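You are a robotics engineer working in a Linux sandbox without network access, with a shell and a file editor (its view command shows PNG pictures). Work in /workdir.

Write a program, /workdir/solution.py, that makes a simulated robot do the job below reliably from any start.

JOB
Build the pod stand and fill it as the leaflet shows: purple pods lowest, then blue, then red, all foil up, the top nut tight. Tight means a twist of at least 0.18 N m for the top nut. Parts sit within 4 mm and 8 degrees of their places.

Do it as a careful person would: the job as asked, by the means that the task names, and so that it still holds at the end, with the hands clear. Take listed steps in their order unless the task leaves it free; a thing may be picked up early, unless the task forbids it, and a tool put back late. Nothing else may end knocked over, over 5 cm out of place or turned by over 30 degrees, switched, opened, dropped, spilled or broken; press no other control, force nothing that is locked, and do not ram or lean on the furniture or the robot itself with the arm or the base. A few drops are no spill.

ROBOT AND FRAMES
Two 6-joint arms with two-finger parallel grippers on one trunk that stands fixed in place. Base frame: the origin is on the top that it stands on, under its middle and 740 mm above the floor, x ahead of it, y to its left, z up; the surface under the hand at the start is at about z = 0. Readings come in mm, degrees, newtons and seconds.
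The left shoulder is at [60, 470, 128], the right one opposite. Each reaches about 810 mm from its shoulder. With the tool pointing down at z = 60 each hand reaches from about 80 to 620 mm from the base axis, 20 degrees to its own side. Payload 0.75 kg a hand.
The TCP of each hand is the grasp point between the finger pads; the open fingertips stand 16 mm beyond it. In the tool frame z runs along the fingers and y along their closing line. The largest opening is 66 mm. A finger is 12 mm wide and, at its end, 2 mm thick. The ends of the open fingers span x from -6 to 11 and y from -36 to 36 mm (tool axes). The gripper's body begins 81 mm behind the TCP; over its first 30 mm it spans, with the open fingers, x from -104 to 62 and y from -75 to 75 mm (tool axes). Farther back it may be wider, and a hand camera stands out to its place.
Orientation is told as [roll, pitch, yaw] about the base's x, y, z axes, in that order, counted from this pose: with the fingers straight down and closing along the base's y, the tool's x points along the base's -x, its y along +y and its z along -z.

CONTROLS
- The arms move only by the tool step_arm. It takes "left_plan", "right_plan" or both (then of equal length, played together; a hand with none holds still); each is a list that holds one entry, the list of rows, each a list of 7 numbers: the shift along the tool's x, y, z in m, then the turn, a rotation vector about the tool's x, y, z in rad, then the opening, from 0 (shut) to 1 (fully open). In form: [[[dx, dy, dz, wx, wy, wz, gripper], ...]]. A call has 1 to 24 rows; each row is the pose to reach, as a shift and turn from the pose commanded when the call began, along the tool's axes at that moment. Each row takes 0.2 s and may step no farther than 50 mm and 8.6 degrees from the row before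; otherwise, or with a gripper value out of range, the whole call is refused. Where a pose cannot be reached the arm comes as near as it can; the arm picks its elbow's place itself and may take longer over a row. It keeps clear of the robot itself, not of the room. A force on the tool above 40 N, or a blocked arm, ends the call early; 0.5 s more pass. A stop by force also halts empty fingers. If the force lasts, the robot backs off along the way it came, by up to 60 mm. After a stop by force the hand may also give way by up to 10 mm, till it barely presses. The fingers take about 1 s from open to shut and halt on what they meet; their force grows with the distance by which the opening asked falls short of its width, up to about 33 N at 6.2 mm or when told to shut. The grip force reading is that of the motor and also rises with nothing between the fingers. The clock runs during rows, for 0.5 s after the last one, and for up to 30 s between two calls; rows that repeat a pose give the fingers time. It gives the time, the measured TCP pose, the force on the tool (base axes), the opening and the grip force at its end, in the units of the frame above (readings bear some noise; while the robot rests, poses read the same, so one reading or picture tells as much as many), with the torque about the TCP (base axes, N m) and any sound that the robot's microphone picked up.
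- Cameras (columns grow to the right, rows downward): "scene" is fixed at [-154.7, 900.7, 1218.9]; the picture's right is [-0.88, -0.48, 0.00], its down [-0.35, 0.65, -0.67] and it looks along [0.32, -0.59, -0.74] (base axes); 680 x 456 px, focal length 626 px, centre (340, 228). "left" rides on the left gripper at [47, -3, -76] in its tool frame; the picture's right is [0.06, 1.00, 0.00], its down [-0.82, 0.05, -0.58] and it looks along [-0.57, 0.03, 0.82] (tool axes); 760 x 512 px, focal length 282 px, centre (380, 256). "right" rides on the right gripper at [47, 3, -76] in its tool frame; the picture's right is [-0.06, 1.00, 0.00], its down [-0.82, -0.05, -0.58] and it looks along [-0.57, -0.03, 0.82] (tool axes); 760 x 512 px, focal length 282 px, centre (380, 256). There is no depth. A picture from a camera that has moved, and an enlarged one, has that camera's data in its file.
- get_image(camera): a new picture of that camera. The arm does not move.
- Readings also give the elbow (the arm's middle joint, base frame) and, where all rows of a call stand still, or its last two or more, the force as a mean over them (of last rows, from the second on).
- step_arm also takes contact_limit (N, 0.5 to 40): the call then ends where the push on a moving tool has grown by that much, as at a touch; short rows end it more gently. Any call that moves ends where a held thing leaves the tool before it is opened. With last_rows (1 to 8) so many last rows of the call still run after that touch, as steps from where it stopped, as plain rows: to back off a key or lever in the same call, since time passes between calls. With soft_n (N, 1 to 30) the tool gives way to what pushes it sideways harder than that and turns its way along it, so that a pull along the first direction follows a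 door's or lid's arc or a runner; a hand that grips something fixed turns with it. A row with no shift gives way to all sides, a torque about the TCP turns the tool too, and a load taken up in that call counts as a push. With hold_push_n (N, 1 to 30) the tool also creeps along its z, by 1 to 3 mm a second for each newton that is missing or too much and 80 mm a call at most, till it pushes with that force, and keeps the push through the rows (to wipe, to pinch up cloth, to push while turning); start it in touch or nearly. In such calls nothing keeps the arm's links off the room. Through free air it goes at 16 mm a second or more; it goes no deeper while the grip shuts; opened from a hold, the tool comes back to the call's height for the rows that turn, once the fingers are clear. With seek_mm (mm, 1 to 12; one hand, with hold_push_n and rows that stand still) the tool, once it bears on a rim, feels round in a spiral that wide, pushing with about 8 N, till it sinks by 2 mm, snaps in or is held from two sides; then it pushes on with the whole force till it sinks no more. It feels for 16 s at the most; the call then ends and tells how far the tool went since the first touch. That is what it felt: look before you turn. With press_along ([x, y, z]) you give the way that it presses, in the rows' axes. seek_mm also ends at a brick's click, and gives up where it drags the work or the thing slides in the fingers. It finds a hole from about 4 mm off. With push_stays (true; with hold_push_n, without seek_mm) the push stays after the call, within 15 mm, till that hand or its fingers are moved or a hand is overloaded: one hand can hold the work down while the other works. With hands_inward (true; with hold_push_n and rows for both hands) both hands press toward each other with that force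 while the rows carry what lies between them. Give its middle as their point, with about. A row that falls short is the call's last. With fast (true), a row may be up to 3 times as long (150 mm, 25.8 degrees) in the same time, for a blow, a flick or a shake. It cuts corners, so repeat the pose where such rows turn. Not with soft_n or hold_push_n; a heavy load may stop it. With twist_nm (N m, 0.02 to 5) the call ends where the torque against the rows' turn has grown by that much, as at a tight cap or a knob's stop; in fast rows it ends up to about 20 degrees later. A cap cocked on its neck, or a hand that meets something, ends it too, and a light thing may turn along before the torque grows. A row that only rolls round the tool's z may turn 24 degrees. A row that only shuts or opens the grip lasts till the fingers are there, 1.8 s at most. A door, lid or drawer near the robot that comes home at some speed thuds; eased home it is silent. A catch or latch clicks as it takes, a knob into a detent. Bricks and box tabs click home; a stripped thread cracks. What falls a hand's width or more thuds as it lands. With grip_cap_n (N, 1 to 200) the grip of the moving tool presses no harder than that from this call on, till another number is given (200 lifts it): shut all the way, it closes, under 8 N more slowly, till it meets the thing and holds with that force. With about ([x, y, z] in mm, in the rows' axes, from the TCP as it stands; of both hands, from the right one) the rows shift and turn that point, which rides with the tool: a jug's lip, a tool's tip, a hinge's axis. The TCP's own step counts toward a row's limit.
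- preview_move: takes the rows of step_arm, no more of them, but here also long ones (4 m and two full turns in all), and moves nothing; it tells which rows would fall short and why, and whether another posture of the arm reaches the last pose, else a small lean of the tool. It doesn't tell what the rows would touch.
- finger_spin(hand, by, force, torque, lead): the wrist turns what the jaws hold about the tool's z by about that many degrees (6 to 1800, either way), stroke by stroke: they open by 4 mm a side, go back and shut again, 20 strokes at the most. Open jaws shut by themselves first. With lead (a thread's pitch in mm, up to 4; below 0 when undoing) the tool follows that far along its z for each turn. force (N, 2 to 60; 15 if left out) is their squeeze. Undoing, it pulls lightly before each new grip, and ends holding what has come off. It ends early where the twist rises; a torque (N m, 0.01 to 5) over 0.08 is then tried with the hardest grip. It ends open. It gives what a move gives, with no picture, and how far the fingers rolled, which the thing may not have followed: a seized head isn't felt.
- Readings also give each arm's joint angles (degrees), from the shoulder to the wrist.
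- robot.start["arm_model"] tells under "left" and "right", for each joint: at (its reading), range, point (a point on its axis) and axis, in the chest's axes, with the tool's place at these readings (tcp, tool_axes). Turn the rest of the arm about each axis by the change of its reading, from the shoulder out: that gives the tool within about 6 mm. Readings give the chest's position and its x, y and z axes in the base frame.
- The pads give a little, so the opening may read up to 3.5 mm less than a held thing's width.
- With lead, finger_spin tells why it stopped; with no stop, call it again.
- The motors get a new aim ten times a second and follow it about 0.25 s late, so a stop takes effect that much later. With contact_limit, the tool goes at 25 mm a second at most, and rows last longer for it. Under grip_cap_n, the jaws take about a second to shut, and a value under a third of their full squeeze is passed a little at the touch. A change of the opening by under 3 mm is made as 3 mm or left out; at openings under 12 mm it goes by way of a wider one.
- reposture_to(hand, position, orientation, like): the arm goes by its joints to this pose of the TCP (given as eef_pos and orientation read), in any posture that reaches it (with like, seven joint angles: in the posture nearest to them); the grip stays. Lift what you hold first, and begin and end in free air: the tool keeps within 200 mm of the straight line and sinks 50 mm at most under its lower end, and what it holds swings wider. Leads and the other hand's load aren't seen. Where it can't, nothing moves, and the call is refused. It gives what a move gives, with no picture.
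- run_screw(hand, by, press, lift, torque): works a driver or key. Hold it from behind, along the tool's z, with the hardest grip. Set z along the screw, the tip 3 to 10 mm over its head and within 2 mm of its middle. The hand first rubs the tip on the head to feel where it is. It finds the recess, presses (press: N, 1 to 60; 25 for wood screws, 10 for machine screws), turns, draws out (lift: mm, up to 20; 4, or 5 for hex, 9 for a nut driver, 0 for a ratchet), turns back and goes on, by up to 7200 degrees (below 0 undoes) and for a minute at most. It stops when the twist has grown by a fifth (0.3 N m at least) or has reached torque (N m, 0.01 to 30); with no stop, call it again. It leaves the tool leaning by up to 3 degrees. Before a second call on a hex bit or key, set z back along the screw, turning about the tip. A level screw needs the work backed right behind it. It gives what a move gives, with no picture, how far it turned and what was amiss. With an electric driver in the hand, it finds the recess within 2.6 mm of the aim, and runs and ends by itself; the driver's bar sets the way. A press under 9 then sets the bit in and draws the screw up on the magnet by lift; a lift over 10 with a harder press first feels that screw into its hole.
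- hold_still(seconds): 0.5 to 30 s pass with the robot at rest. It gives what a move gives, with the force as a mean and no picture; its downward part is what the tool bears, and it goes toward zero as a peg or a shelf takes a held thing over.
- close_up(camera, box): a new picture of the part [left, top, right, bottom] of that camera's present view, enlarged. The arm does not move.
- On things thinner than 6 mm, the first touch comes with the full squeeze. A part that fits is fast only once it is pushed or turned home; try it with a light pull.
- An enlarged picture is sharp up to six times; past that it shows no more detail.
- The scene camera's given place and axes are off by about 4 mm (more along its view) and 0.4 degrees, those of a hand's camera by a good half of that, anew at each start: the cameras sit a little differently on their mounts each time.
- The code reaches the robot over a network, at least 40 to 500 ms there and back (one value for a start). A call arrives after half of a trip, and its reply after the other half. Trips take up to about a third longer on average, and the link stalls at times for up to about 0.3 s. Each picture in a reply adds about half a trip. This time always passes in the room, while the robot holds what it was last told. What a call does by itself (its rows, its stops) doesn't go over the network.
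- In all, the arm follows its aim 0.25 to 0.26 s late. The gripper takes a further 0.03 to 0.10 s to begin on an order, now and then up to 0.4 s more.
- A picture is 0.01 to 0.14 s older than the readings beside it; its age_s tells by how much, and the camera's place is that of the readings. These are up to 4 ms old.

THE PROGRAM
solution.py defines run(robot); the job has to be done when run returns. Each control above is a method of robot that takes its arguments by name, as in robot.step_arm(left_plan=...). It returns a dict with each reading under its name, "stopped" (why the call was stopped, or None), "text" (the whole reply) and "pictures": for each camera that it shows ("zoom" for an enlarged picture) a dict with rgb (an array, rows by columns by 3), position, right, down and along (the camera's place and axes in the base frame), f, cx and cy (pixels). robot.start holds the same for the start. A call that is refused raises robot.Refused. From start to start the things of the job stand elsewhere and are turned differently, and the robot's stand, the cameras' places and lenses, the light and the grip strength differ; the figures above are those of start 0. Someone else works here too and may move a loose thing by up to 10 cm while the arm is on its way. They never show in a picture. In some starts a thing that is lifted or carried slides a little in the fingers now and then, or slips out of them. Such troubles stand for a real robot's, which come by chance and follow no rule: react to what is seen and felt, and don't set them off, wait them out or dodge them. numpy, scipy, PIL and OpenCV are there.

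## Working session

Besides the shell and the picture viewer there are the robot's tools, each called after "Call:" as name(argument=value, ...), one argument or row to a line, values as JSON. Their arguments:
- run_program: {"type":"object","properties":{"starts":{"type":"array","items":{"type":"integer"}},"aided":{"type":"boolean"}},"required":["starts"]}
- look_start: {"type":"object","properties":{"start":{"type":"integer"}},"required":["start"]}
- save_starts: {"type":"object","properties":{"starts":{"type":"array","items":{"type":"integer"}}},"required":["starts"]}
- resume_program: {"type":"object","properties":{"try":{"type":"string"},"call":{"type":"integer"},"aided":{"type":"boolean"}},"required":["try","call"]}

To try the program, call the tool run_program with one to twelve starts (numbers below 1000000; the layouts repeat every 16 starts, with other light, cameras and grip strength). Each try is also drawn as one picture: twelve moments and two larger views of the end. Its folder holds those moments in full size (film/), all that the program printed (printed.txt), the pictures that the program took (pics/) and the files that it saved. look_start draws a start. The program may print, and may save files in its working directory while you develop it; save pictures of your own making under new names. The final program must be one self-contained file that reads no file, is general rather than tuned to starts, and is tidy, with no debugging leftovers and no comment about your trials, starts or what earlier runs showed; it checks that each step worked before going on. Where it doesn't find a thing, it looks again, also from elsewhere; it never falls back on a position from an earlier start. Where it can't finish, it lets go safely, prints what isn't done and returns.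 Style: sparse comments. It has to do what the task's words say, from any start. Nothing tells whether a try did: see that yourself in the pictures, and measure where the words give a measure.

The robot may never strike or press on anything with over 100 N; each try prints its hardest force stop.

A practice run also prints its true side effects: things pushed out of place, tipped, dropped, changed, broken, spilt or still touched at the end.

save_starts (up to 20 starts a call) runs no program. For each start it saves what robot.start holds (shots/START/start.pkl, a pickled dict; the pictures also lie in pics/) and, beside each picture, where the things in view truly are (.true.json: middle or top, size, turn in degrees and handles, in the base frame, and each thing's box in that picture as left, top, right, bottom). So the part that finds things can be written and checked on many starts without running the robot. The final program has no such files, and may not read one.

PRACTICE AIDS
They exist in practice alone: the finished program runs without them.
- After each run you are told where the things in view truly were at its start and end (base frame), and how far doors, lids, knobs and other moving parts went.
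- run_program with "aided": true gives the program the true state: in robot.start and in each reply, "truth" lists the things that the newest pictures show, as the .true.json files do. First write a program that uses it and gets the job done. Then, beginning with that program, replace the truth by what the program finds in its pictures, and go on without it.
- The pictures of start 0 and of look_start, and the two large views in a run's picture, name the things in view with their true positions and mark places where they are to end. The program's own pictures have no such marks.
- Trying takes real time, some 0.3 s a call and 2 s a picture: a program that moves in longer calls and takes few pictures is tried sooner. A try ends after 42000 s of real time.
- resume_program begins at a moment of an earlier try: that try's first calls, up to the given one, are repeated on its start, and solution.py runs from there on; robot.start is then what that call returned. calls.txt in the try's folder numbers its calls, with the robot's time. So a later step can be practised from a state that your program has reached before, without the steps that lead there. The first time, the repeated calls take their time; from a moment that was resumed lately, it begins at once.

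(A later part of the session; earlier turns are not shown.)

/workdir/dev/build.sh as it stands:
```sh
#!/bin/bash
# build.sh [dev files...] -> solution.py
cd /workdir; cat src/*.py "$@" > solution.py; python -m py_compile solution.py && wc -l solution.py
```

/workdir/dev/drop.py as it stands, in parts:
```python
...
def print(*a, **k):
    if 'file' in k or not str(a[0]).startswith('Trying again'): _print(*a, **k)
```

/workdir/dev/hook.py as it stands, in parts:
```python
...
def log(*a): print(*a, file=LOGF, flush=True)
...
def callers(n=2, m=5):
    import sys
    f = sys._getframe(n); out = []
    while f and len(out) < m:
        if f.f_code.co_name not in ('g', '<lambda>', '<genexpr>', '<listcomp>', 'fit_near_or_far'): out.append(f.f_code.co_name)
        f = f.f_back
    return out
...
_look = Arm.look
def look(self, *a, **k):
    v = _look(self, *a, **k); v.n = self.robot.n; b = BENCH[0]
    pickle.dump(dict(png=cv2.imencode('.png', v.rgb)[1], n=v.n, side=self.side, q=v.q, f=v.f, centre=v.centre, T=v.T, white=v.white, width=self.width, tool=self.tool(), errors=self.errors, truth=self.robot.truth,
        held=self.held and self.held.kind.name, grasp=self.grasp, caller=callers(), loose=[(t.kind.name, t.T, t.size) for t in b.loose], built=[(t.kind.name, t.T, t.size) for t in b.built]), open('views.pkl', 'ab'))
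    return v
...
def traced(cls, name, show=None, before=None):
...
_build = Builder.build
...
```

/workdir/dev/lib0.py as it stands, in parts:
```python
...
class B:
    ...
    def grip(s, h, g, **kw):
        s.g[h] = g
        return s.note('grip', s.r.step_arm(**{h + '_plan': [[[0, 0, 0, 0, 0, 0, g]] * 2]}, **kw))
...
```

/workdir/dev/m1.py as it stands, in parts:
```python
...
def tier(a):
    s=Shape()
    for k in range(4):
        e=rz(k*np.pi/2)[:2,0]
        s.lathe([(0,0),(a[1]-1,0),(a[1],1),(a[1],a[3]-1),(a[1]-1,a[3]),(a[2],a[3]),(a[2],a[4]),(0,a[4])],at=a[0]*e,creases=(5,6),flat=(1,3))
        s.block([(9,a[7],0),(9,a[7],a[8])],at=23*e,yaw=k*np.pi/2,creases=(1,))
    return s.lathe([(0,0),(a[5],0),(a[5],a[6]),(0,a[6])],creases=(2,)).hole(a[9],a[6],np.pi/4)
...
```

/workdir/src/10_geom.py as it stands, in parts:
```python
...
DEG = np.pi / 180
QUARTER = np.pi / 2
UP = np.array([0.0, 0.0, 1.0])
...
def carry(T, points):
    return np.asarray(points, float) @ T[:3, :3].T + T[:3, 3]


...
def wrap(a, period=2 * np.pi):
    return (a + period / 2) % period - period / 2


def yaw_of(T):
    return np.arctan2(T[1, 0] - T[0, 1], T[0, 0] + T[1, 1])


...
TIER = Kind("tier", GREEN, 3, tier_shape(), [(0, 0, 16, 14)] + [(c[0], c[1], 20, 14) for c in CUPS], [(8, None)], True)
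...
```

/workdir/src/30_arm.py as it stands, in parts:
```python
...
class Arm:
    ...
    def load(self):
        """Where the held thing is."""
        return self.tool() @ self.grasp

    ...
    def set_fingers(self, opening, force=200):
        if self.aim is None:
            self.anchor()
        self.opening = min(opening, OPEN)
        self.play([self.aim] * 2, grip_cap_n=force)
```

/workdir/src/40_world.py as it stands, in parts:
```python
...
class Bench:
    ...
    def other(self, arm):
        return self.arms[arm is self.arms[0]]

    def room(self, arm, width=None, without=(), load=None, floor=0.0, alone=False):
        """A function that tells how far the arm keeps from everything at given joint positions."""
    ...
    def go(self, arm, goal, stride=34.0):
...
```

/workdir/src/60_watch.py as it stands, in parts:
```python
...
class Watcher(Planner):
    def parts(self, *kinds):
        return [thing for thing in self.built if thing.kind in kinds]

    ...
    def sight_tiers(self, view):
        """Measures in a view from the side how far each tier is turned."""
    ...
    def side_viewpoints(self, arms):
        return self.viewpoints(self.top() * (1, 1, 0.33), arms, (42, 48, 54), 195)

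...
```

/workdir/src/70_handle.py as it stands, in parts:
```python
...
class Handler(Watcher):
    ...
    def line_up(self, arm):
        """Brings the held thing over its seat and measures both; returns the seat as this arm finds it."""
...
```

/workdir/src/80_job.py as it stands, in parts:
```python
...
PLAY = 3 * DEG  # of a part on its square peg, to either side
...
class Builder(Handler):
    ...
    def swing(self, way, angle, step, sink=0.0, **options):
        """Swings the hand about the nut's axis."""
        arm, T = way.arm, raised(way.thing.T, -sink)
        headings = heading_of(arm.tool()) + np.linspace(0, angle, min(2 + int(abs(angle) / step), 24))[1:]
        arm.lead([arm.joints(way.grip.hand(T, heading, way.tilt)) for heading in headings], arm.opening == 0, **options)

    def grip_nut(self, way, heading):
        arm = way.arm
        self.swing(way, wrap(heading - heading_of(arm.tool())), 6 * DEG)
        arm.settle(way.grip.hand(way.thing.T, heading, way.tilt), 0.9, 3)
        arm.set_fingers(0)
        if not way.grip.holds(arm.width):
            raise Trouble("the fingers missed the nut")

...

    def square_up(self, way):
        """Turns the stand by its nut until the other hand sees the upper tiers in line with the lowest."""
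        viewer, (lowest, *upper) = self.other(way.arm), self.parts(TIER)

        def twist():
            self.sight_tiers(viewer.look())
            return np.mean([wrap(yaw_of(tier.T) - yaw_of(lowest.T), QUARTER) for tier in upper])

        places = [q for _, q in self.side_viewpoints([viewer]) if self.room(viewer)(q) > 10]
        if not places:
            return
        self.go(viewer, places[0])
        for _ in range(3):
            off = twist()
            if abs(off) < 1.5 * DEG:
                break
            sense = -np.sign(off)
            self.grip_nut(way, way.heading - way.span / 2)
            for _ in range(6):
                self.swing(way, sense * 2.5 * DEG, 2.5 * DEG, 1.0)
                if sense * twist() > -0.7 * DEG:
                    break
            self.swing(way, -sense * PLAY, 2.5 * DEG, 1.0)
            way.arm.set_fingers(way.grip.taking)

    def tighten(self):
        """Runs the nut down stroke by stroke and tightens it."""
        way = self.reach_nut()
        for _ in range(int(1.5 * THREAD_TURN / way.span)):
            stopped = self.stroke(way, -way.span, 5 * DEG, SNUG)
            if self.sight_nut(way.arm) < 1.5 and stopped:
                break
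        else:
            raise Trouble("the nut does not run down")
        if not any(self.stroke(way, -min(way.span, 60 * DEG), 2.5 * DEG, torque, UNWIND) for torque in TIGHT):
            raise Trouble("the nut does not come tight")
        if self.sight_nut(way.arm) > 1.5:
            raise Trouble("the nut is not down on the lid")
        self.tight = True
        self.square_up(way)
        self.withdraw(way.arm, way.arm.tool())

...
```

```bash
cd /workdir && for r in runs/046_*; do echo == $r; awk '/FIN probe/{exit} {print}' $r/log.txt | grep -E "FIN|sight_tiers \[" | tail -16 | cut -c1-220; done
```

```text
== runs/046_start0
FIN undo 6 63.2 -0.35 [('pod tier', 23.0, -90.0), ('post', 67.0, 4.0), ('pod tier', 81.0, 2.0), ('post', 125.0, 100.0), ('pod tier', 139.0, -170.0)]
FIN undo 7 65.2 -0.41 [('pod tier', 23.0, -90.0), ('post', 67.0, 4.0), ('pod tier', 81.0, 2.0), ('post', 125.0, 101.0), ('pod tier', 139.0, -170.0)]
FIN undo 8 67.2 -0.35 [('pod tier', 23.0, -90.0), ('post', 67.0, 4.0), ('pod tier', 81.0, 2.0), ('post', 125.0, 101.0), ('pod tier', 139.0, -170.0)]
FIN undo 9 69.3 -0.35 [('pod tier', 23.0, -90.0), ('post', 67.0, 4.0), ('pod tier', 81.0, 2.0), ('post', 125.0, 100.0), ('pod tier', 139.0, -171.0)]
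FIN undo 10 71.3 -0.32 [('pod tier', 23.0, -90.0), ('post', 67.0, 4.0), ('pod tier', 81.0, 2.0), ('post', 125.0, 100.0), ('pod tier', 139.0, -171.0)]
FIN undo 11 73.8 -0.26 [('pod tier', 23.0, -90.0), ('post', 67.0, 4.0), ('pod tier', 81.0, 2.0), ('post', 125.0, 99.0), ('pod tier', 139.0, -172.0)]
FIN undo 12 76.2 -0.2 [('pod tier', 23.0, -90.0), ('post', 67.0, 3.0), ('pod tier', 81.0, 1.0), ('post', 125.0, 97.0), ('pod tier', 139.0, -174.0)]
FIN undo 13 78.6 -0.18 [('pod tier', 23.0, -90.0), ('post', 67.0, 3.0), ('pod tier', 81.0, 1.0), ('post', 125.0, 97.0), ('pod tier', 139.0, -174.0)]
FIN undo 14 80.7 -0.17 [('pod tier', 23.0, -90.0), ('post', 67.0, 3.0), ('pod tier', 81.0, 0.0), ('post', 125.0, 96.0), ('pod tier', 139.0, -175.0)]
FIN undo 15 83.1 -0.14 [('pod tier', 23.0, -90.0), ('post', 67.0, 3.0), ('pod tier', 81.0, 0.0), ('post', 125.0, 96.0), ('pod tier', 139.0, -175.0)]
FIN undo 16 85.2 -0.14 [('pod tier', 23.0, -90.0), ('post', 67.0, 3.0), ('pod tier', 81.0, 0.0), ('post', 125.0, 96.0), ('pod tier', 139.0, -175.0)]
FIN undo 17 87.5 -0.14 [('pod tier', 23.0, -90.0), ('post', 67.0, 3.0), ('pod tier', 81.0, 0.0), ('post', 125.0, 96.0), ('pod tier', 139.0, -176.0)]
FIN undo 18 89.7 -0.14 [('pod tier', 23.0, -90.0), ('post', 67.0, 3.0), ('pod tier', 81.0, 0.0), ('post', 125.0, 96.0), ('pod tier', 139.0, -176.0)]
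FIN undo 19 92.4 -0.15 [('pod tier', 23.0, -90.0), ('post', 67.0, 3.0), ('pod tier', 81.0, 0.0), ('post', 125.0, 95.0), ('pod tier', 139.0, -176.0)]
FIN undo 20 94.6 -0.13 [('pod tier', 23.0, -90.0), ('post', 67.0, 3.0), ('pod tier', 81.0, 0.0), ('post', 125.0, 95.0), ('pod tier', 139.0, -176.0)]
FIN undo 21 97.1 -0.15 [('pod tier', 23.0, -90.0), ('post', 67.0, 3.0), ('pod tier', 81.0, 0.0), ('post', 125.0, 95.0), ('pod tier', 139.0, -176.0)]
== runs/046_start13
FIN undo 6 62.9 -0.28 [('pod tier', 23.0, 1.0), ('post', 67.0, -86.0), ('pod tier', 81.0, -178.0), ('post', 125.0, -170.0), ('pod tier', 139.0, -171.0)]
FIN undo 7 64.9 -0.24 [('pod tier', 23.0, 1.0), ('post', 67.0, -86.0), ('pod tier', 81.0, -178.0), ('post', 125.0, -171.0), ('pod tier', 139.0, -172.0)]
FIN undo 8 67.2 -0.25 [('pod tier', 23.0, 1.0), ('post', 67.0, -86.0), ('pod tier', 81.0, -178.0), ('post', 125.0, -172.0), ('pod tier', 139.0, -173.0)]
FIN undo 9 69.6 -0.17 [('pod tier', 23.0, 1.0), ('post', 67.0, -87.0), ('pod tier', 81.0, -179.0), ('post', 125.0, -173.0), ('pod tier', 139.0, -174.0)]
FIN undo 10 72.0 -0.13 [('pod tier', 23.0, 1.0), ('post', 67.0, -87.0), ('pod tier', 81.0, -179.0), ('post', 125.0, -174.0), ('pod tier', 139.0, -174.0)]
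FIN undo 11 74.5 -0.11 [('pod tier', 23.0, 1.0), ('post', 67.0, -87.0), ('pod tier', 81.0, -179.0), ('post', 125.0, -174.0), ('pod tier', 139.0, -175.0)]
FIN undo 12 77.0 -0.14 [('pod tier', 23.0, 1.0), ('post', 67.0, -87.0), ('pod tier', 81.0, -179.0), ('post', 125.0, -174.0), ('pod tier', 139.0, -175.0)]
FIN undo 13 79.6 -0.08 [('pod tier', 23.0, 1.0), ('post', 67.0, -87.0), ('pod tier', 81.0, -180.0), ('post', 125.0, -174.0), ('pod tier', 139.0, -175.0)]
FIN undo 14 82.1 -0.13 [('pod tier', 23.0, 1.0), ('post', 67.0, -87.0), ('pod tier', 81.0, -180.0), ('post', 125.0, -175.0), ('pod tier', 139.0, -176.0)]
FIN undo 15 84.7 -0.09 [('pod tier', 23.0, 1.0), ('post', 67.0, -87.0), ('pod tier', 81.0, -180.0), ('post', 125.0, -175.0), ('pod tier', 139.0, -176.0)]
FIN undo 16 87.3 -0.11 [('pod tier', 23.0, 1.0), ('post', 67.0, -87.0), ('pod tier', 81.0, -180.0), ('post', 125.0, -175.0), ('pod tier', 139.0, -176.0)]
FIN undo 17 89.8 -0.15 [('pod tier', 23.0, 1.0), ('post', 67.0, -87.0), ('pod tier', 81.0, -180.0), ('post', 125.0, -175.0), ('pod tier', 139.0, -176.0)]
FIN undo 18 92.4 -0.09 [('pod tier', 23.0, 1.0), ('post', 67.0, -87.0), ('pod tier', 81.0, -180.0), ('post', 125.0, -175.0), ('pod tier', 139.0, -176.0)]
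FIN undo 19 95.1 -0.12 [('pod tier', 23.0, 1.0), ('post', 67.0, -87.0), ('pod tier', 81.0, -180.0), ('post', 125.0, -175.0), ('pod tier', 139.0, -176.0)]
FIN undo 20 97.7 -0.11 [('pod tier', 23.0, 1.0), ('post', 67.0, -87.0), ('pod tier', 81.0, -180.0), ('post', 125.0, -175.0), ('pod tier', 139.0, -176.0)]
FIN undo 21 100.3 -0.11 [('pod tier', 23.0, 1.0), ('post', 67.0, -87.0), ('pod tier', 81.0, -180.0), ('post', 125.0, -175.0), ('pod tier', 139.0, -176.0)]
== runs/046_start14
FIN undo 6 47.8 -0.32 [('pod tier', 23.0, 89.0), ('post', 67.0, -86.0), ('pod tier', 81.0, 2.0), ('post', 125.0, -81.0), ('pod tier', 139.0, -172.0)]
FIN undo 7 49.9 -0.26 [('pod tier', 23.0, 89.0), ('post', 67.0, -86.0), ('pod tier', 81.0, 2.0), ('post', 125.0, -80.0), ('pod tier', 139.0, -171.0)]
FIN undo 8 51.7 -0.36 [('pod tier', 23.0, 89.0), ('post', 67.0, -86.0), ('pod tier', 81.0, 2.0), ('post', 125.0, -80.0), ('pod tier', 139.0, -170.0)]
FIN undo 9 53.8 -0.35 [('pod tier', 23.0, 89.0), ('post', 67.0, -86.0), ('pod tier', 81.0, 2.0), ('post', 125.0, -80.0), ('pod tier', 139.0, -170.0)]
FIN undo 10 56.1 -0.29 [('pod tier', 23.0, 89.0), ('post', 67.0, -86.0), ('pod tier', 81.0, 2.0), ('post', 125.0, -81.0), ('pod tier', 139.0, -171.0)]
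FIN undo 11 58.5 -0.18 [('pod tier', 23.0, 89.0), ('post', 67.0, -86.0), ('pod tier', 81.0, 2.0), ('post', 125.0, -82.0), ('pod tier', 139.0, -173.0)]
FIN undo 12 60.9 -0.16 [('pod tier', 23.0, 89.0), ('post', 67.0, -87.0), ('pod tier', 81.0, 1.0), ('post', 125.0, -83.0), ('pod tier', 139.0, -174.0)]
FIN undo 13 63.4 -0.16 [('pod tier', 23.0, 89.0), ('post', 67.0, -87.0), ('pod tier', 81.0, 1.0), ('post', 125.0, -83.0), ('pod tier', 139.0, -174.0)]
FIN undo 14 65.9 -0.15 [('pod tier', 23.0, 89.0), ('post', 67.0, -87.0), ('pod tier', 81.0, 0.0), ('post', 125.0, -84.0), ('pod tier', 139.0, -175.0)]
FIN undo 15 68.3 -0.14 [('pod tier', 23.0, 89.0), ('post', 67.0, -87.0), ('pod tier', 81.0, 0.0), ('post', 125.0, -84.0), ('pod tier', 139.0, -175.0)]
FIN undo 16 70.6 -0.12 [('pod tier', 23.0, 89.0), ('post', 67.0, -87.0), ('pod tier', 81.0, 0.0), ('post', 125.0, -84.0), ('pod tier', 139.0, -175.0)]
FIN undo 17 72.9 -0.12 [('pod tier', 23.0, 89.0), ('post', 67.0, -87.0), ('pod tier', 81.0, 0.0), ('post', 125.0, -85.0), ('pod tier', 139.0, -175.0)]
FIN undo 18 75.4 -0.15 [('pod tier', 23.0, 89.0), ('post', 67.0, -87.0), ('pod tier', 81.0, 0.0), ('post', 125.0, -85.0), ('pod tier', 139.0, -176.0)]
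FIN undo 19 78.1 -0.11 [('pod tier', 23.0, 89.0), ('post', 67.0, -87.0), ('pod tier', 81.0, 0.0), ('post', 125.0, -85.0), ('pod tier', 139.0, -176.0)]
FIN undo 20 80.5 -0.08 [('pod tier', 23.0, 89.0), ('post', 67.0, -87.0), ('pod tier', 81.0, 0.0), ('post', 125.0, -85.0), ('pod tier', 139.0, -176.0)]
FIN undo 21 83.1 -0.15 [('pod tier', 23.0, 89.0), ('post', 67.0, -87.0), ('pod tier', 81.0, 0.0), ('post', 125.0, -85.0), ('pod tier', 139.0, -176.0)]
== runs/046_start3
FIN undo 6 63.2 -0.25 [('pod tier', 23.0, -91.0), ('post', 67.0, -86.0), ('pod tier', 81.0, -178.0), ('post', 125.0, 99.0), ('pod tier', 139.0, -81.0)]
FIN undo 7 65.5 -0.34 [('pod tier', 23.0, -91.0), ('post', 67.0, -86.0), ('pod tier', 81.0, -178.0), ('post', 125.0, 100.0), ('pod tier', 139.0, -80.0)]
FIN undo 8 67.6 -0.33 [('pod tier', 23.0, -91.0), ('post', 67.0, -86.0), ('pod tier', 81.0, -178.0), ('post', 125.0, 100.0), ('pod tier', 139.0, -80.0)]
FIN undo 9 69.8 -0.32 [('pod tier', 23.0, -91.0), ('post', 67.0, -86.0), ('pod tier', 81.0, -178.0), ('post', 125.0, 100.0), ('pod tier', 139.0, -80.0)]
FIN undo 10 72.1 -0.28 [('pod tier', 23.0, -91.0), ('post', 67.0, -86.0), ('pod tier', 81.0, -178.0), ('post', 125.0, 99.0), ('pod tier', 139.0, -81.0)]
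FIN undo 11 74.2 -0.21 [('pod tier', 23.0, -91.0), ('post', 67.0, -87.0), ('pod tier', 81.0, -179.0), ('post', 125.0, 98.0), ('pod tier', 139.0, -83.0)]
FIN undo 12 76.5 -0.17 [('pod tier', 23.0, -91.0), ('post', 67.0, -87.0), ('pod tier', 81.0, -179.0), ('post', 125.0, 97.0), ('pod tier', 139.0, -84.0)]
FIN undo 13 78.6 -0.17 [('pod tier', 23.0, -91.0), ('post', 67.0, -87.0), ('pod tier', 81.0, -179.0), ('post', 125.0, 96.0), ('pod tier', 139.0, -84.0)]
FIN undo 14 80.9 -0.16 [('pod tier', 23.0, -91.0), ('post', 67.0, -87.0), ('pod tier', 81.0, -179.0), ('post', 125.0, 96.0), ('pod tier', 139.0, -84.0)]
FIN undo 15 83.2 -0.14 [('pod tier', 23.0, -91.0), ('post', 67.0, -87.0), ('pod tier', 81.0, -180.0), ('post', 125.0, 96.0), ('pod tier', 139.0, -85.0)]
FIN undo 16 85.5 -0.11 [('pod tier', 23.0, -91.0), ('post', 67.0, -87.0), ('pod tier', 81.0, -180.0), ('post', 125.0, 96.0), ('pod tier', 139.0, -85.0)]
FIN undo 17 87.9 -0.14 [('pod tier', 23.0, -91.0), ('post', 67.0, -87.0), ('pod tier', 81.0, -180.0), ('post', 125.0, 96.0), ('pod tier', 139.0, -85.0)]
FIN undo 18 90.1 -0.11 [('pod tier', 23.0, -91.0), ('post', 67.0, -87.0), ('pod tier', 81.0, -180.0), ('post', 125.0, 95.0), ('pod tier', 139.0, -85.0)]
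FIN undo 19 92.4 -0.14 [('pod tier', 23.0, -91.0), ('post', 67.0, -87.0), ('pod tier', 81.0, -180.0), ('post', 125.0, 95.0), ('pod tier', 139.0, -85.0)]
FIN undo 20 94.7 -0.11 [('pod tier', 23.0, -91.0), ('post', 67.0, -87.0), ('pod tier', 81.0, -180.0), ('post', 125.0, 95.0), ('pod tier', 139.0, -85.0)]
FIN undo 21 97.1 -0.14 [('pod tier', 23.0, -91.0), ('post', 67.0, -87.0), ('pod tier', 81.0, -180.0), ('post', 125.0, 95.0), ('pod tier', 139.0, -85.0)]
```

```bash
cd /workdir && python3 - <<'EOF'
import pickle, glob
for r in sorted(glob.glob('runs/04[67]_*')):
    out = []
    try: f = open(r + '/views.pkl', 'rb')
    except FileNotFoundError: print(r, 'no views'); continue
    while True:
        try: v = pickle.load(f)
        except EOFError: break
        tr = v['truth']
        if not tr: continue
        tr = tr['things'] if isinstance(tr, dict) else tr
        b = [t for t in tr if 'base' in t['name']]
        t1 = [t['yaw'] for t in tr if t['name'] == 'pod tier' and abs(t['centre'][2] - 23) < 1]
        if b: out.append((v['n'], v['caller'][0], len(tr), b[0]['yaw'], t1))
    print(r, len(out), out[:1], out[-4:])
EOF
grep -n "def look(" -A22 src/*.py | cut -c1-170
```

```text
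runs/046_start0 0 [] []
runs/046_start13 0 [] []
runs/046_start14 0 [] []
runs/046_start3 0 [] []
runs/047_start1 0 [] []
runs/047_start13 0 [] []
runs/047_start3 0 [] []
src/30_arm.py:106:    def look(self, towards=None, zoom=1.0):
src/30_arm.py-107-        """A picture, enlarged around a point if one is given."""
src/30_arm.py-108-        if towards is None:
src/30_arm.py-109-            picture = self.robot.get_image(camera=self.side)["pictures"][self.side]
src/30_arm.py-110-        else:
src/30_arm.py-111-            whole = View(self.robot.start["pictures"][self.side], self.white)
src/30_arm.py-112-            whole.T = self.camera(self.q, self.errors)
src/30_arm.py-113-            half = whole.size / zoom / 2
src/30_arm.py-114-            middle = np.clip(whole.project(towards)[0], half, whole.size - half)
src/30_arm.py-115-            box = [int(round(v)) for v in np.r_[middle - half, middle + half]]
src/30_arm.py-116-            picture = self.robot.close_up(camera=self.side, box=box)["pictures"]["zoom"]
src/30_arm.py-117-        view = View(picture, self.white)
src/30_arm.py-118-        view.arm = self
src/30_arm.py-119-        view.q = self.q = joints_of(inverse(self.shoulder) @ view.told @ inverse(self.mount))
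src/30_arm.py-120-        view.T = self.camera(self.q, self.errors)
src/30_arm.py-121-        view.fingers = [(finger_shape(self.width), self.tool())]
src/30_arm.py-122-        return view
src/30_arm.py-123-
src/30_arm.py-124-    def anchor(self):
src/30_arm.py-125-        """Gives the motors a known aim at the place where the arm is."""
src/30_arm.py-126-        aim = self.q + self.friction.band(self.q)[0]
src/30_arm.py-127-        T = self.shoulder @ tool_of(aim)
src/30_arm.py-128-        angles = Rotation.from_matrix(T[:3, :3] @ TOOL_DOWN).as_euler("xyz", degrees=True)
```

```bash
cd /workdir && cp -r src bak/src_final_a && python3 - <<'EOF'
p = 'src/80_job.py'
s = open(p).read()
a = s.index('    def square_up(self, way):')
b = s.index('    def tighten(self):')
new = '''    def line_up(self, way, tiers):
        """Turns the stand by its nut until the other hand sees these tiers in line with the lowest."""
        viewer, lowest = self.other(way.arm), self.parts(TIER)[0]

        def twist():
            self.sight_tiers(viewer.look())
            return np.mean([wrap(yaw_of(tier.T) - yaw_of(lowest.T), QUARTER) for tier in tiers])

        for _ in range(3):
            off = twist()
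            if abs(off) < 1.5 * DEG:
                break
            sense = -np.sign(off)
            self.grip_nut(way, way.heading - way.span / 2)
            for _ in range(7):
                self.swing(way, sense * 2 * DEG, 2 * DEG, 1.0)
                if sense * twist() > -0.9 * DEG:
                    break
            self.swing(way, -sense * PLAY, 2.5 * DEG, 1.0)
            way.arm.set_fingers(way.grip.taking)

    def square_up(self, way):
        """Takes out the twist that tightening leaves in the stand."""
        viewer = self.other(way.arm)
        places = [q for _, q in self.side_viewpoints([viewer]) if self.room(viewer)(q) > 10]
        if places:
            self.go(viewer, places[0])
            for level in (1, 2):
                self.line_up(way, self.parts(TIER)[level:])

'''
open(p, 'w').write(s[:a] + new + s[b:])
EOF
cat > dev/sq.py <<'EOF'

# ======== dev: logs true yaws during square_up (aided), then probes the nut's torque
def things_true(b):
    tr = b.robot.truth or []
    return tr['things'] if isinstance(tr, dict) else tr
def yaws(b):
    w = lambda y: (y + 45) % 90 - 45
    return [(t['name'].split()[-1], int(w(t['yaw']))) for t in sorted((t for t in things_true(b) if t['name'] in ('pod tier', 'post', 'threaded post') or 'base' in t['name']), key=lambda t: t['centre'][2])]
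_st = Builder.sight_tiers
def st(self, view):
    _st(self, view)
    seen = [round(float(wrap(yaw_of(t.T) - yaw_of(self.parts(TIER)[0].T), QUARTER) / DEG), 1) for t in self.parts(TIER)[1:]]
    log(f'SQ #{self.robot.n}', callers(1, 4)[1:], 'seen', seen, 'true', yaws(self))
Builder.sight_tiers = st
traced(Builder, 'line_up', None, lambda s, way, tiers: f'SQ {len(tiers)} tiers')
def main(b):
    _build(b)
    for arm in b.arms[:1]:
        for z in (8, 16, 23):
            _look(arm, carry(b.built[0].T, z * UP), 14); log('SQ base', z, yaws(b))
EOF
dev/build.sh dev/hook.py dev/sq.py
```

```text
2208 solution.py
```

Call:
run_program(
  starts=[46,49,43,44,47],
  aided=true,
)

```text
start 46: the program ran to its end; ended at 136 s after 69 calls; force stops 0; side effects: none; picture: runs/054_start46/film.png
truly, at the start (base frame, mm): pod tier middle [126.0, 259.0, 7.0], turned 174.0 degrees; ristretto coffee pod middle [370.0, -121.0, 14.0], turned -121.0 degrees; ristretto coffee pod middle [520.0, -212.0, 14.0], turned 14.0 degrees; ristretto coffee pod middle [328.0, -364.0, 14.0], turned -166.0 degrees; ristretto coffee pod middle [143.0, -347.0, 14.0], turned -177.0 degrees; post middle [614.0, 303.0, 37.0], turned -12.0 degrees; pod tier middle [323.0, 379.0, 7.0], turned 23.0 degrees; lungo coffee pod middle [243.0, -335.0, 14.0], turned 107.0 degrees; lungo coffee pod middle [448.0, -109.0, 14.0], turned 176.0 degrees; lungo coffee pod middle [426.0, -480.0, 14.0], turned -84.0 degrees; lungo coffee pod middle [260.0, -231.0, 14.0], turned 2.0 degrees; post middle [417.0, 162.0, 37.0], turned -95.0 degrees; pod tier middle [545.0, 153.0, 7.0], turned 137.0 degrees; decaf coffee pod middle [219.0, -116.0, 14.0], turned 16.0 degrees; decaf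 coffee pod middle [454.0, -289.0, 14.0], turned 51.0 degrees; decaf coffee pod middle [233.0, 103.0, 14.0], turned 14.0 degrees
truly, at the end (base frame, mm): pod tier middle [126.0, 259.0, 7.0], turned 174.0 degrees; ristretto coffee pod middle [370.0, -121.0, 14.0], turned -121.0 degrees; ristretto coffee pod middle [520.0, -212.0, 14.0], turned 14.0 degrees; ristretto coffee pod middle [328.0, -364.0, 14.0], turned -166.0 degrees; ristretto coffee pod middle [143.0, -347.0, 14.0], turned -177.0 degrees; post middle [614.0, 303.0, 37.0], turned -12.0 degrees; pod tier middle [323.0, 379.0, 7.0], turned 23.0 degrees; lungo coffee pod middle [243.0, -335.0, 14.0], turned 107.0 degrees; lungo coffee pod middle [448.0, -109.0, 14.0], turned 176.0 degrees; lungo coffee pod middle [426.0, -480.0, 14.0], turned -84.0 degrees; lungo coffee pod middle [260.0, -231.0, 14.0], turned 2.0 degrees; post middle [417.0, 162.0, 37.0], turned -95.0 degrees; pod tier middle [535.0, 160.0, 7.0], turned 106.0 degrees; decaf coffee pod middle [219.0, -116.0, 14.0], turned 16.0 degrees; decaf coffee pod middle [454.0, -289.0, 14.0], turned 51.0 degrees; decaf coffee pod middle [233.0, 103.0, 14.0], turned 14.0 degrees
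Stopped: <lambda>() missing 1 required positional argument: 'tiers'. Not done: place a tier, place a purple pod, place a purple pod, place a purple pod, place a purple pod, place a post, place a tier, place a blue pod, place a blue pod, place a blue pod, place a blue pod, place a post, place a tier, place a red pod, place a red pod, place a red pod, place a red pod, place a top post, place a lid, place a nut, tighten the nut.

start 49: the program ran to its end; ended at 146 s after 68 calls; force stops 0; side effects: none; picture: runs/054_start49/film.png
truly, at the start (base frame, mm): pod tier middle [206.0, 219.0, 7.0], turned -19.0 degrees; ristretto coffee pod middle [180.0, 81.0, 14.0], turned -99.0 degrees; ristretto coffee pod middle [96.0, -313.0, 14.0], turned 41.0 degrees; ristretto coffee pod middle [483.0, -165.0, 14.0], turned -79.0 degrees; ristretto coffee pod middle [463.0, -314.0, 14.0], turned -4.0 degrees; post middle [519.0, 42.0, 37.0], turned 119.0 degrees; pod tier middle [238.0, 450.0, 7.0], turned 95.0 degrees; lungo coffee pod middle [186.0, -228.0, 14.0], turned 175.0 degrees; lungo coffee pod middle [269.0, -282.0, 14.0], turned 5.0 degrees; lungo coffee pod middle [400.0, -124.0, 14.0], turned -156.0 degrees; lungo coffee pod middle [336.0, -262.0, 14.0], turned 74.0 degrees; post middle [335.0, 174.0, 37.0], turned 120.0 degrees; pod tier middle [555.0, 200.0, 7.0], turned 179.0 degrees; decaf coffee pod middle [405.0, -372.0, 14.0], turned -92.0 degrees; decaf coffee pod middle [487.0, -415.0, 14.0], turned 93.0 degrees; decaf coffee pod middle [211.0, -134.0, 14.0], turned -42.0 degrees
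truly, at the end (base frame, mm): pod tier middle [206.0, 219.0, 7.0], turned -19.0 degrees; ristretto coffee pod middle [180.0, 81.0, 14.0], turned -99.0 degrees; ristretto coffee pod middle [96.0, -313.0, 14.0], turned 41.0 degrees; ristretto coffee pod middle [483.0, -165.0, 14.0], turned -79.0 degrees; ristretto coffee pod middle [463.0, -314.0, 14.0], turned -4.0 degrees; post middle [519.0, 42.0, 37.0], turned 119.0 degrees; pod tier middle [238.0, 450.0, 7.0], turned 95.0 degrees; lungo coffee pod middle [186.0, -228.0, 14.0], turned 175.0 degrees; lungo coffee pod middle [269.0, -282.0, 14.0], turned 5.0 degrees; lungo coffee pod middle [400.0, -124.0, 14.0], turned -156.0 degrees; lungo coffee pod middle [336.0, -262.0, 14.0], turned 74.0 degrees; post middle [335.0, 174.0, 37.0], turned 120.0 degrees; pod tier middle [482.0, 205.0, 7.0], turned -165.0 degrees; decaf coffee pod middle [405.0, -372.0, 14.0], turned -92.0 degrees; decaf coffee pod middle [487.0, -415.0, 14.0], turned 93.0 degrees; decaf coffee pod middle [211.0, -134.0, 14.0], turned -42.0 degrees
Stopped: <lambda>() missing 1 required positional argument: 'tiers'. Not done: place a tier, place a purple pod, place a purple pod, place a purple pod, place a purple pod, place a post, place a tier, place a blue pod, place a blue pod, place a blue pod, place a blue pod, place a post, place a tier, place a red pod, place a red pod, place a red pod, place a red pod, place a top post, place a lid, place a nut, tighten the nut.

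start 43: the program ran to its end; ended at 134 s after 67 calls; force stops 0; side effects: none; picture: runs/054_start43/film.png
truly, at the start (base frame, mm): pod tier middle [265.0, 204.0, 7.0], turned 52.0 degrees; ristretto coffee pod middle [379.0, -335.0, 14.0], turned 14.0 degrees; ristretto coffee pod middle [408.0, -93.0, 14.0], turned 74.0 degrees; ristretto coffee pod middle [183.0, -263.0, 14.0], turned -143.0 degrees; ristretto coffee pod middle [526.0, -121.0, 14.0], turned 115.0 degrees; post middle [258.0, -91.0, 37.0], turned 71.0 degrees; pod tier middle [272.0, 462.0, 7.0], turned 122.0 degrees; lungo coffee pod middle [311.0, -215.0, 14.0], turned 105.0 degrees; lungo coffee pod middle [94.0, -96.0, 14.0], turned -22.0 degrees; lungo coffee pod middle [512.0, -415.0, 14.0], turned -172.0 degrees; lungo coffee pod middle [507.0, -196.0, 14.0], turned -76.0 degrees; post middle [451.0, -250.0, 37.0], turned 101.0 degrees; pod tier middle [520.0, 205.0, 7.0], turned -88.0 degrees; decaf coffee pod middle [340.0, -102.0, 14.0], turned -56.0 degrees; decaf coffee pod middle [513.0, -308.0, 14.0], turned 93.0 degrees; decaf coffee pod middle [319.0, -474.0, 14.0], turned 39.0 degrees
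truly, at the end (base frame, mm): pod tier middle [265.0, 204.0, 7.0], turned 52.0 degrees; ristretto coffee pod middle [379.0, -335.0, 14.0], turned 14.0 degrees; ristretto coffee pod middle [408.0, -93.0, 14.0], turned 74.0 degrees; ristretto coffee pod middle [183.0, -263.0, 14.0], turned -143.0 degrees; ristretto coffee pod middle [526.0, -121.0, 14.0], turned 115.0 degrees; post middle [258.0, -91.0, 37.0], turned 71.0 degrees; pod tier middle [272.0, 462.0, 7.0], turned 122.0 degrees; lungo coffee pod middle [311.0, -215.0, 14.0], turned 105.0 degrees; lungo coffee pod middle [94.0, -96.0, 14.0], turned -22.0 degrees; lungo coffee pod middle [512.0, -415.0, 14.0], turned -172.0 degrees; lungo coffee pod middle [507.0, -196.0, 14.0], turned -76.0 degrees; post middle [451.0, -250.0, 37.0], turned 101.0 degrees; pod tier middle [526.0, 204.0, 7.0], turned -75.0 degrees; decaf coffee pod middle [340.0, -102.0, 14.0], turned -56.0 degrees; decaf coffee pod middle [513.0, -308.0, 14.0], turned 93.0 degrees; decaf coffee pod middle [319.0, -474.0, 14.0], turned 39.0 degrees
Stopped: <lambda>() missing 1 required positional argument: 'tiers'. Not done: place a tier, place a purple pod, place a purple pod, place a purple pod, place a purple pod, place a post, place a tier, place a blue pod, place a blue pod, place a blue pod, place a blue pod, place a post, place a tier, place a red pod, place a red pod, place a red pod, place a red pod, place a top post, place a lid, place a nut, tighten the nut.

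start 44: the program ran to its end; ended at 144 s after 71 calls; force stops 0; side effects: none; picture: runs/054_start44/film.png
truly, at the start (base frame, mm): pod tier middle [234.0, 207.0, 7.0], turned -9.0 degrees; ristretto coffee pod middle [490.0, -13.0, 14.0], turned -31.0 degrees; ristretto coffee pod middle [385.0, -447.0, 14.0], turned -97.0 degrees; ristretto coffee pod middle [509.0, -130.0, 14.0], turned 30.0 degrees; ristretto coffee pod middle [355.0, -252.0, 14.0], turned -174.0 degrees; post middle [489.0, -203.0, 37.0], turned 22.0 degrees; pod tier middle [244.0, 436.0, 7.0], turned -149.0 degrees; lungo coffee pod middle [150.0, -321.0, 14.0], turned -11.0 degrees; lungo coffee pod middle [399.0, -320.0, 14.0], turned 41.0 degrees; lungo coffee pod middle [344.0, -171.0, 14.0], turned -47.0 degrees; post middle [418.0, 180.0, 37.0], turned 8.0 degrees; pod tier middle [543.0, 211.0, 7.0], turned -66.0 degrees; decaf coffee pod middle [525.0, 56.0, 14.0], turned 131.0 degrees; decaf coffee pod middle [267.0, -357.0, 14.0], turned -159.0 degrees; decaf coffee pod middle [162.0, -246.0, 14.0], turned -15.0 degrees; decaf coffee pod middle [134.0, 4.0, 14.0], turned 48.0 degrees
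truly, at the end (base frame, mm): pod tier middle [234.0, 207.0, 7.0], turned -9.0 degrees; ristretto coffee pod middle [490.0, -13.0, 14.0], turned -31.0 degrees; ristretto coffee pod middle [385.0, -447.0, 14.0], turned -97.0 degrees; ristretto coffee pod middle [509.0, -130.0, 14.0], turned 30.0 degrees; ristretto coffee pod middle [355.0, -252.0, 14.0], turned -174.0 degrees; post middle [489.0, -203.0, 37.0], turned 22.0 degrees; pod tier middle [244.0, 436.0, 7.0], turned -149.0 degrees; lungo coffee pod middle [150.0, -321.0, 14.0], turned -11.0 degrees; lungo coffee pod middle [399.0, -320.0, 14.0], turned 41.0 degrees; lungo coffee pod middle [344.0, -171.0, 14.0], turned -47.0 degrees; lungo coffee pod middle [516.0, -406.0, 14.0], turned 117.0 degrees; pod tier middle [147.0, -140.0, 7.0], turned -120.0 degrees; decaf coffee pod middle [525.0, 56.0, 14.0], turned 131.0 degrees; decaf coffee pod middle [267.0, -357.0, 14.0], turned -159.0 degrees; decaf coffee pod middle [162.0, -246.0, 14.0], turned -15.0 degrees; decaf coffee pod middle [134.0, 4.0, 14.0], turned 48.0 degrees
Stopped: <lambda>() missing 1 required positional argument: 'tiers'. Not done: place a tier, place a purple pod, place a purple pod, place a purple pod, place a purple pod, place a post, place a tier, place a blue pod, place a blue pod, place a blue pod, place a blue pod, place a post, place a tier, place a red pod, place a red pod, place a red pod, place a red pod, place a top post, place a lid, place a nut, tighten the nut.

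start 47: the program ran to its end; ended at 155 s after 70 calls; force stops 0; side effects: none; picture: runs/054_start47/film.png
truly, at the start (base frame, mm): pod tier middle [302.0, 211.0, 7.0], turned -84.0 degrees; ristretto coffee pod middle [200.0, 30.0, 14.0], turned -14.0 degrees; ristretto coffee pod middle [321.0, -322.0, 14.0], turned 161.0 degrees; ristretto coffee pod middle [444.0, -420.0, 14.0], turned -151.0 degrees; ristretto coffee pod middle [425.0, -121.0, 14.0], turned -172.0 degrees; post middle [433.0, 128.0, 37.0], turned -169.0 degrees; pod tier middle [238.0, 414.0, 7.0], turned -111.0 degrees; lungo coffee pod middle [160.0, -59.0, 14.0], turned 73.0 degrees; lungo coffee pod middle [496.0, 28.0, 14.0], turned 20.0 degrees; lungo coffee pod middle [505.0, -75.0, 14.0], turned -34.0 degrees; lungo coffee pod middle [125.0, -228.0, 14.0], turned 150.0 degrees; post middle [558.0, 75.0, 37.0], turned 118.0 degrees; pod tier middle [534.0, 250.0, 7.0], turned 103.0 degrees; decaf coffee pod middle [567.0, 8.0, 14.0], turned 152.0 degrees; decaf coffee pod middle [378.0, -395.0, 14.0], turned 114.0 degrees; decaf coffee pod middle [64.0, -326.0, 14.0], turned 77.0 degrees
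truly, at the end (base frame, mm): pod tier middle [302.0, 211.0, 7.0], turned -84.0 degrees; ristretto coffee pod middle [200.0, 30.0, 14.0], turned -14.0 degrees; ristretto coffee pod middle [321.0, -322.0, 14.0], turned 161.0 degrees; ristretto coffee pod middle [444.0, -420.0, 14.0], turned -151.0 degrees; ristretto coffee pod middle [425.0, -121.0, 14.0], turned -172.0 degrees; post middle [433.0, 128.0, 37.0], turned -169.0 degrees; pod tier middle [238.0, 414.0, 7.0], turned -111.0 degrees; lungo coffee pod middle [160.0, -59.0, 14.0], turned 73.0 degrees; lungo coffee pod middle [496.0, 28.0, 14.0], turned 20.0 degrees; lungo coffee pod middle [505.0, -75.0, 14.0], turned -34.0 degrees; lungo coffee pod middle [125.0, -228.0, 14.0], turned 150.0 degrees; post middle [558.0, 75.0, 37.0], turned 118.0 degrees; pod tier middle [498.0, 253.0, 7.0], turned 105.0 degrees; decaf coffee pod middle [567.0, 8.0, 14.0], turned 152.0 degrees; decaf coffee pod middle [378.0, -395.0, 14.0], turned 114.0 degrees; decaf coffee pod middle [64.0, -326.0, 14.0], turned 77.0 degrees
Stopped: <lambda>() missing 1 required positional argument: 'tiers'. Not done: place a tier, place a purple pod, place a purple pod, place a purple pod, place a purple pod, place a post, place a tier, place a blue pod, place a blue pod, place a blue pod, place a blue pod, place a post, place a tier, place a red pod, place a red pod, place a red pod, place a red pod, place a top post, place a lid, place a nut, tighten the nut.
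```

```bash
cd /workdir && cp bak/final_a.py solution.py; for r in $(ls -dt runs/* | head -5); do echo == $r; grep -E "SQ" $r/log.txt | sed -n '/line_up/,$p' | sed "s/[(')]//g" | cut -c1-190; done
```

```text
== runs/054_start44
== runs/054_start47
== runs/054_start49
== runs/054_start46
== runs/054_start43
```

```bash
cd /workdir && grep -n "line_up" src/*.py | cut -c1-140; sed -i 's/def line_up(self, way, tiers)/def untwist(self, way, tiers)/; s/self.line_up(way, self.parts/self.untwist(way, self.parts/' src/80_job.py; sed -i "s/'line_up'/'untwist'/" dev/sq.py; grep -c "def untwist" src/*.py | grep -v ":0"; grep -n "line_up\|untwist" src/*.py | cut -c1-140; dev/build.sh dev/hook.py dev/sq.py
```

```text
src/70_handle.py:135:    def line_up(self, arm):
src/70_handle.py:197:        self.lower(arm, self.line_up(arm))
src/80_job.py:72:    def line_up(self, way, tiers):
src/80_job.py:100:                self.line_up(way, self.parts(TIER)[level:])
src/80_job.py:1
src/70_handle.py:135:    def line_up(self, arm):
src/70_handle.py:197:        self.lower(arm, self.line_up(arm))
src/80_job.py:72:    def untwist(self, way, tiers):
src/80_job.py:100:                self.untwist(way, self.parts(TIER)[level:])
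2208 solution.py
```

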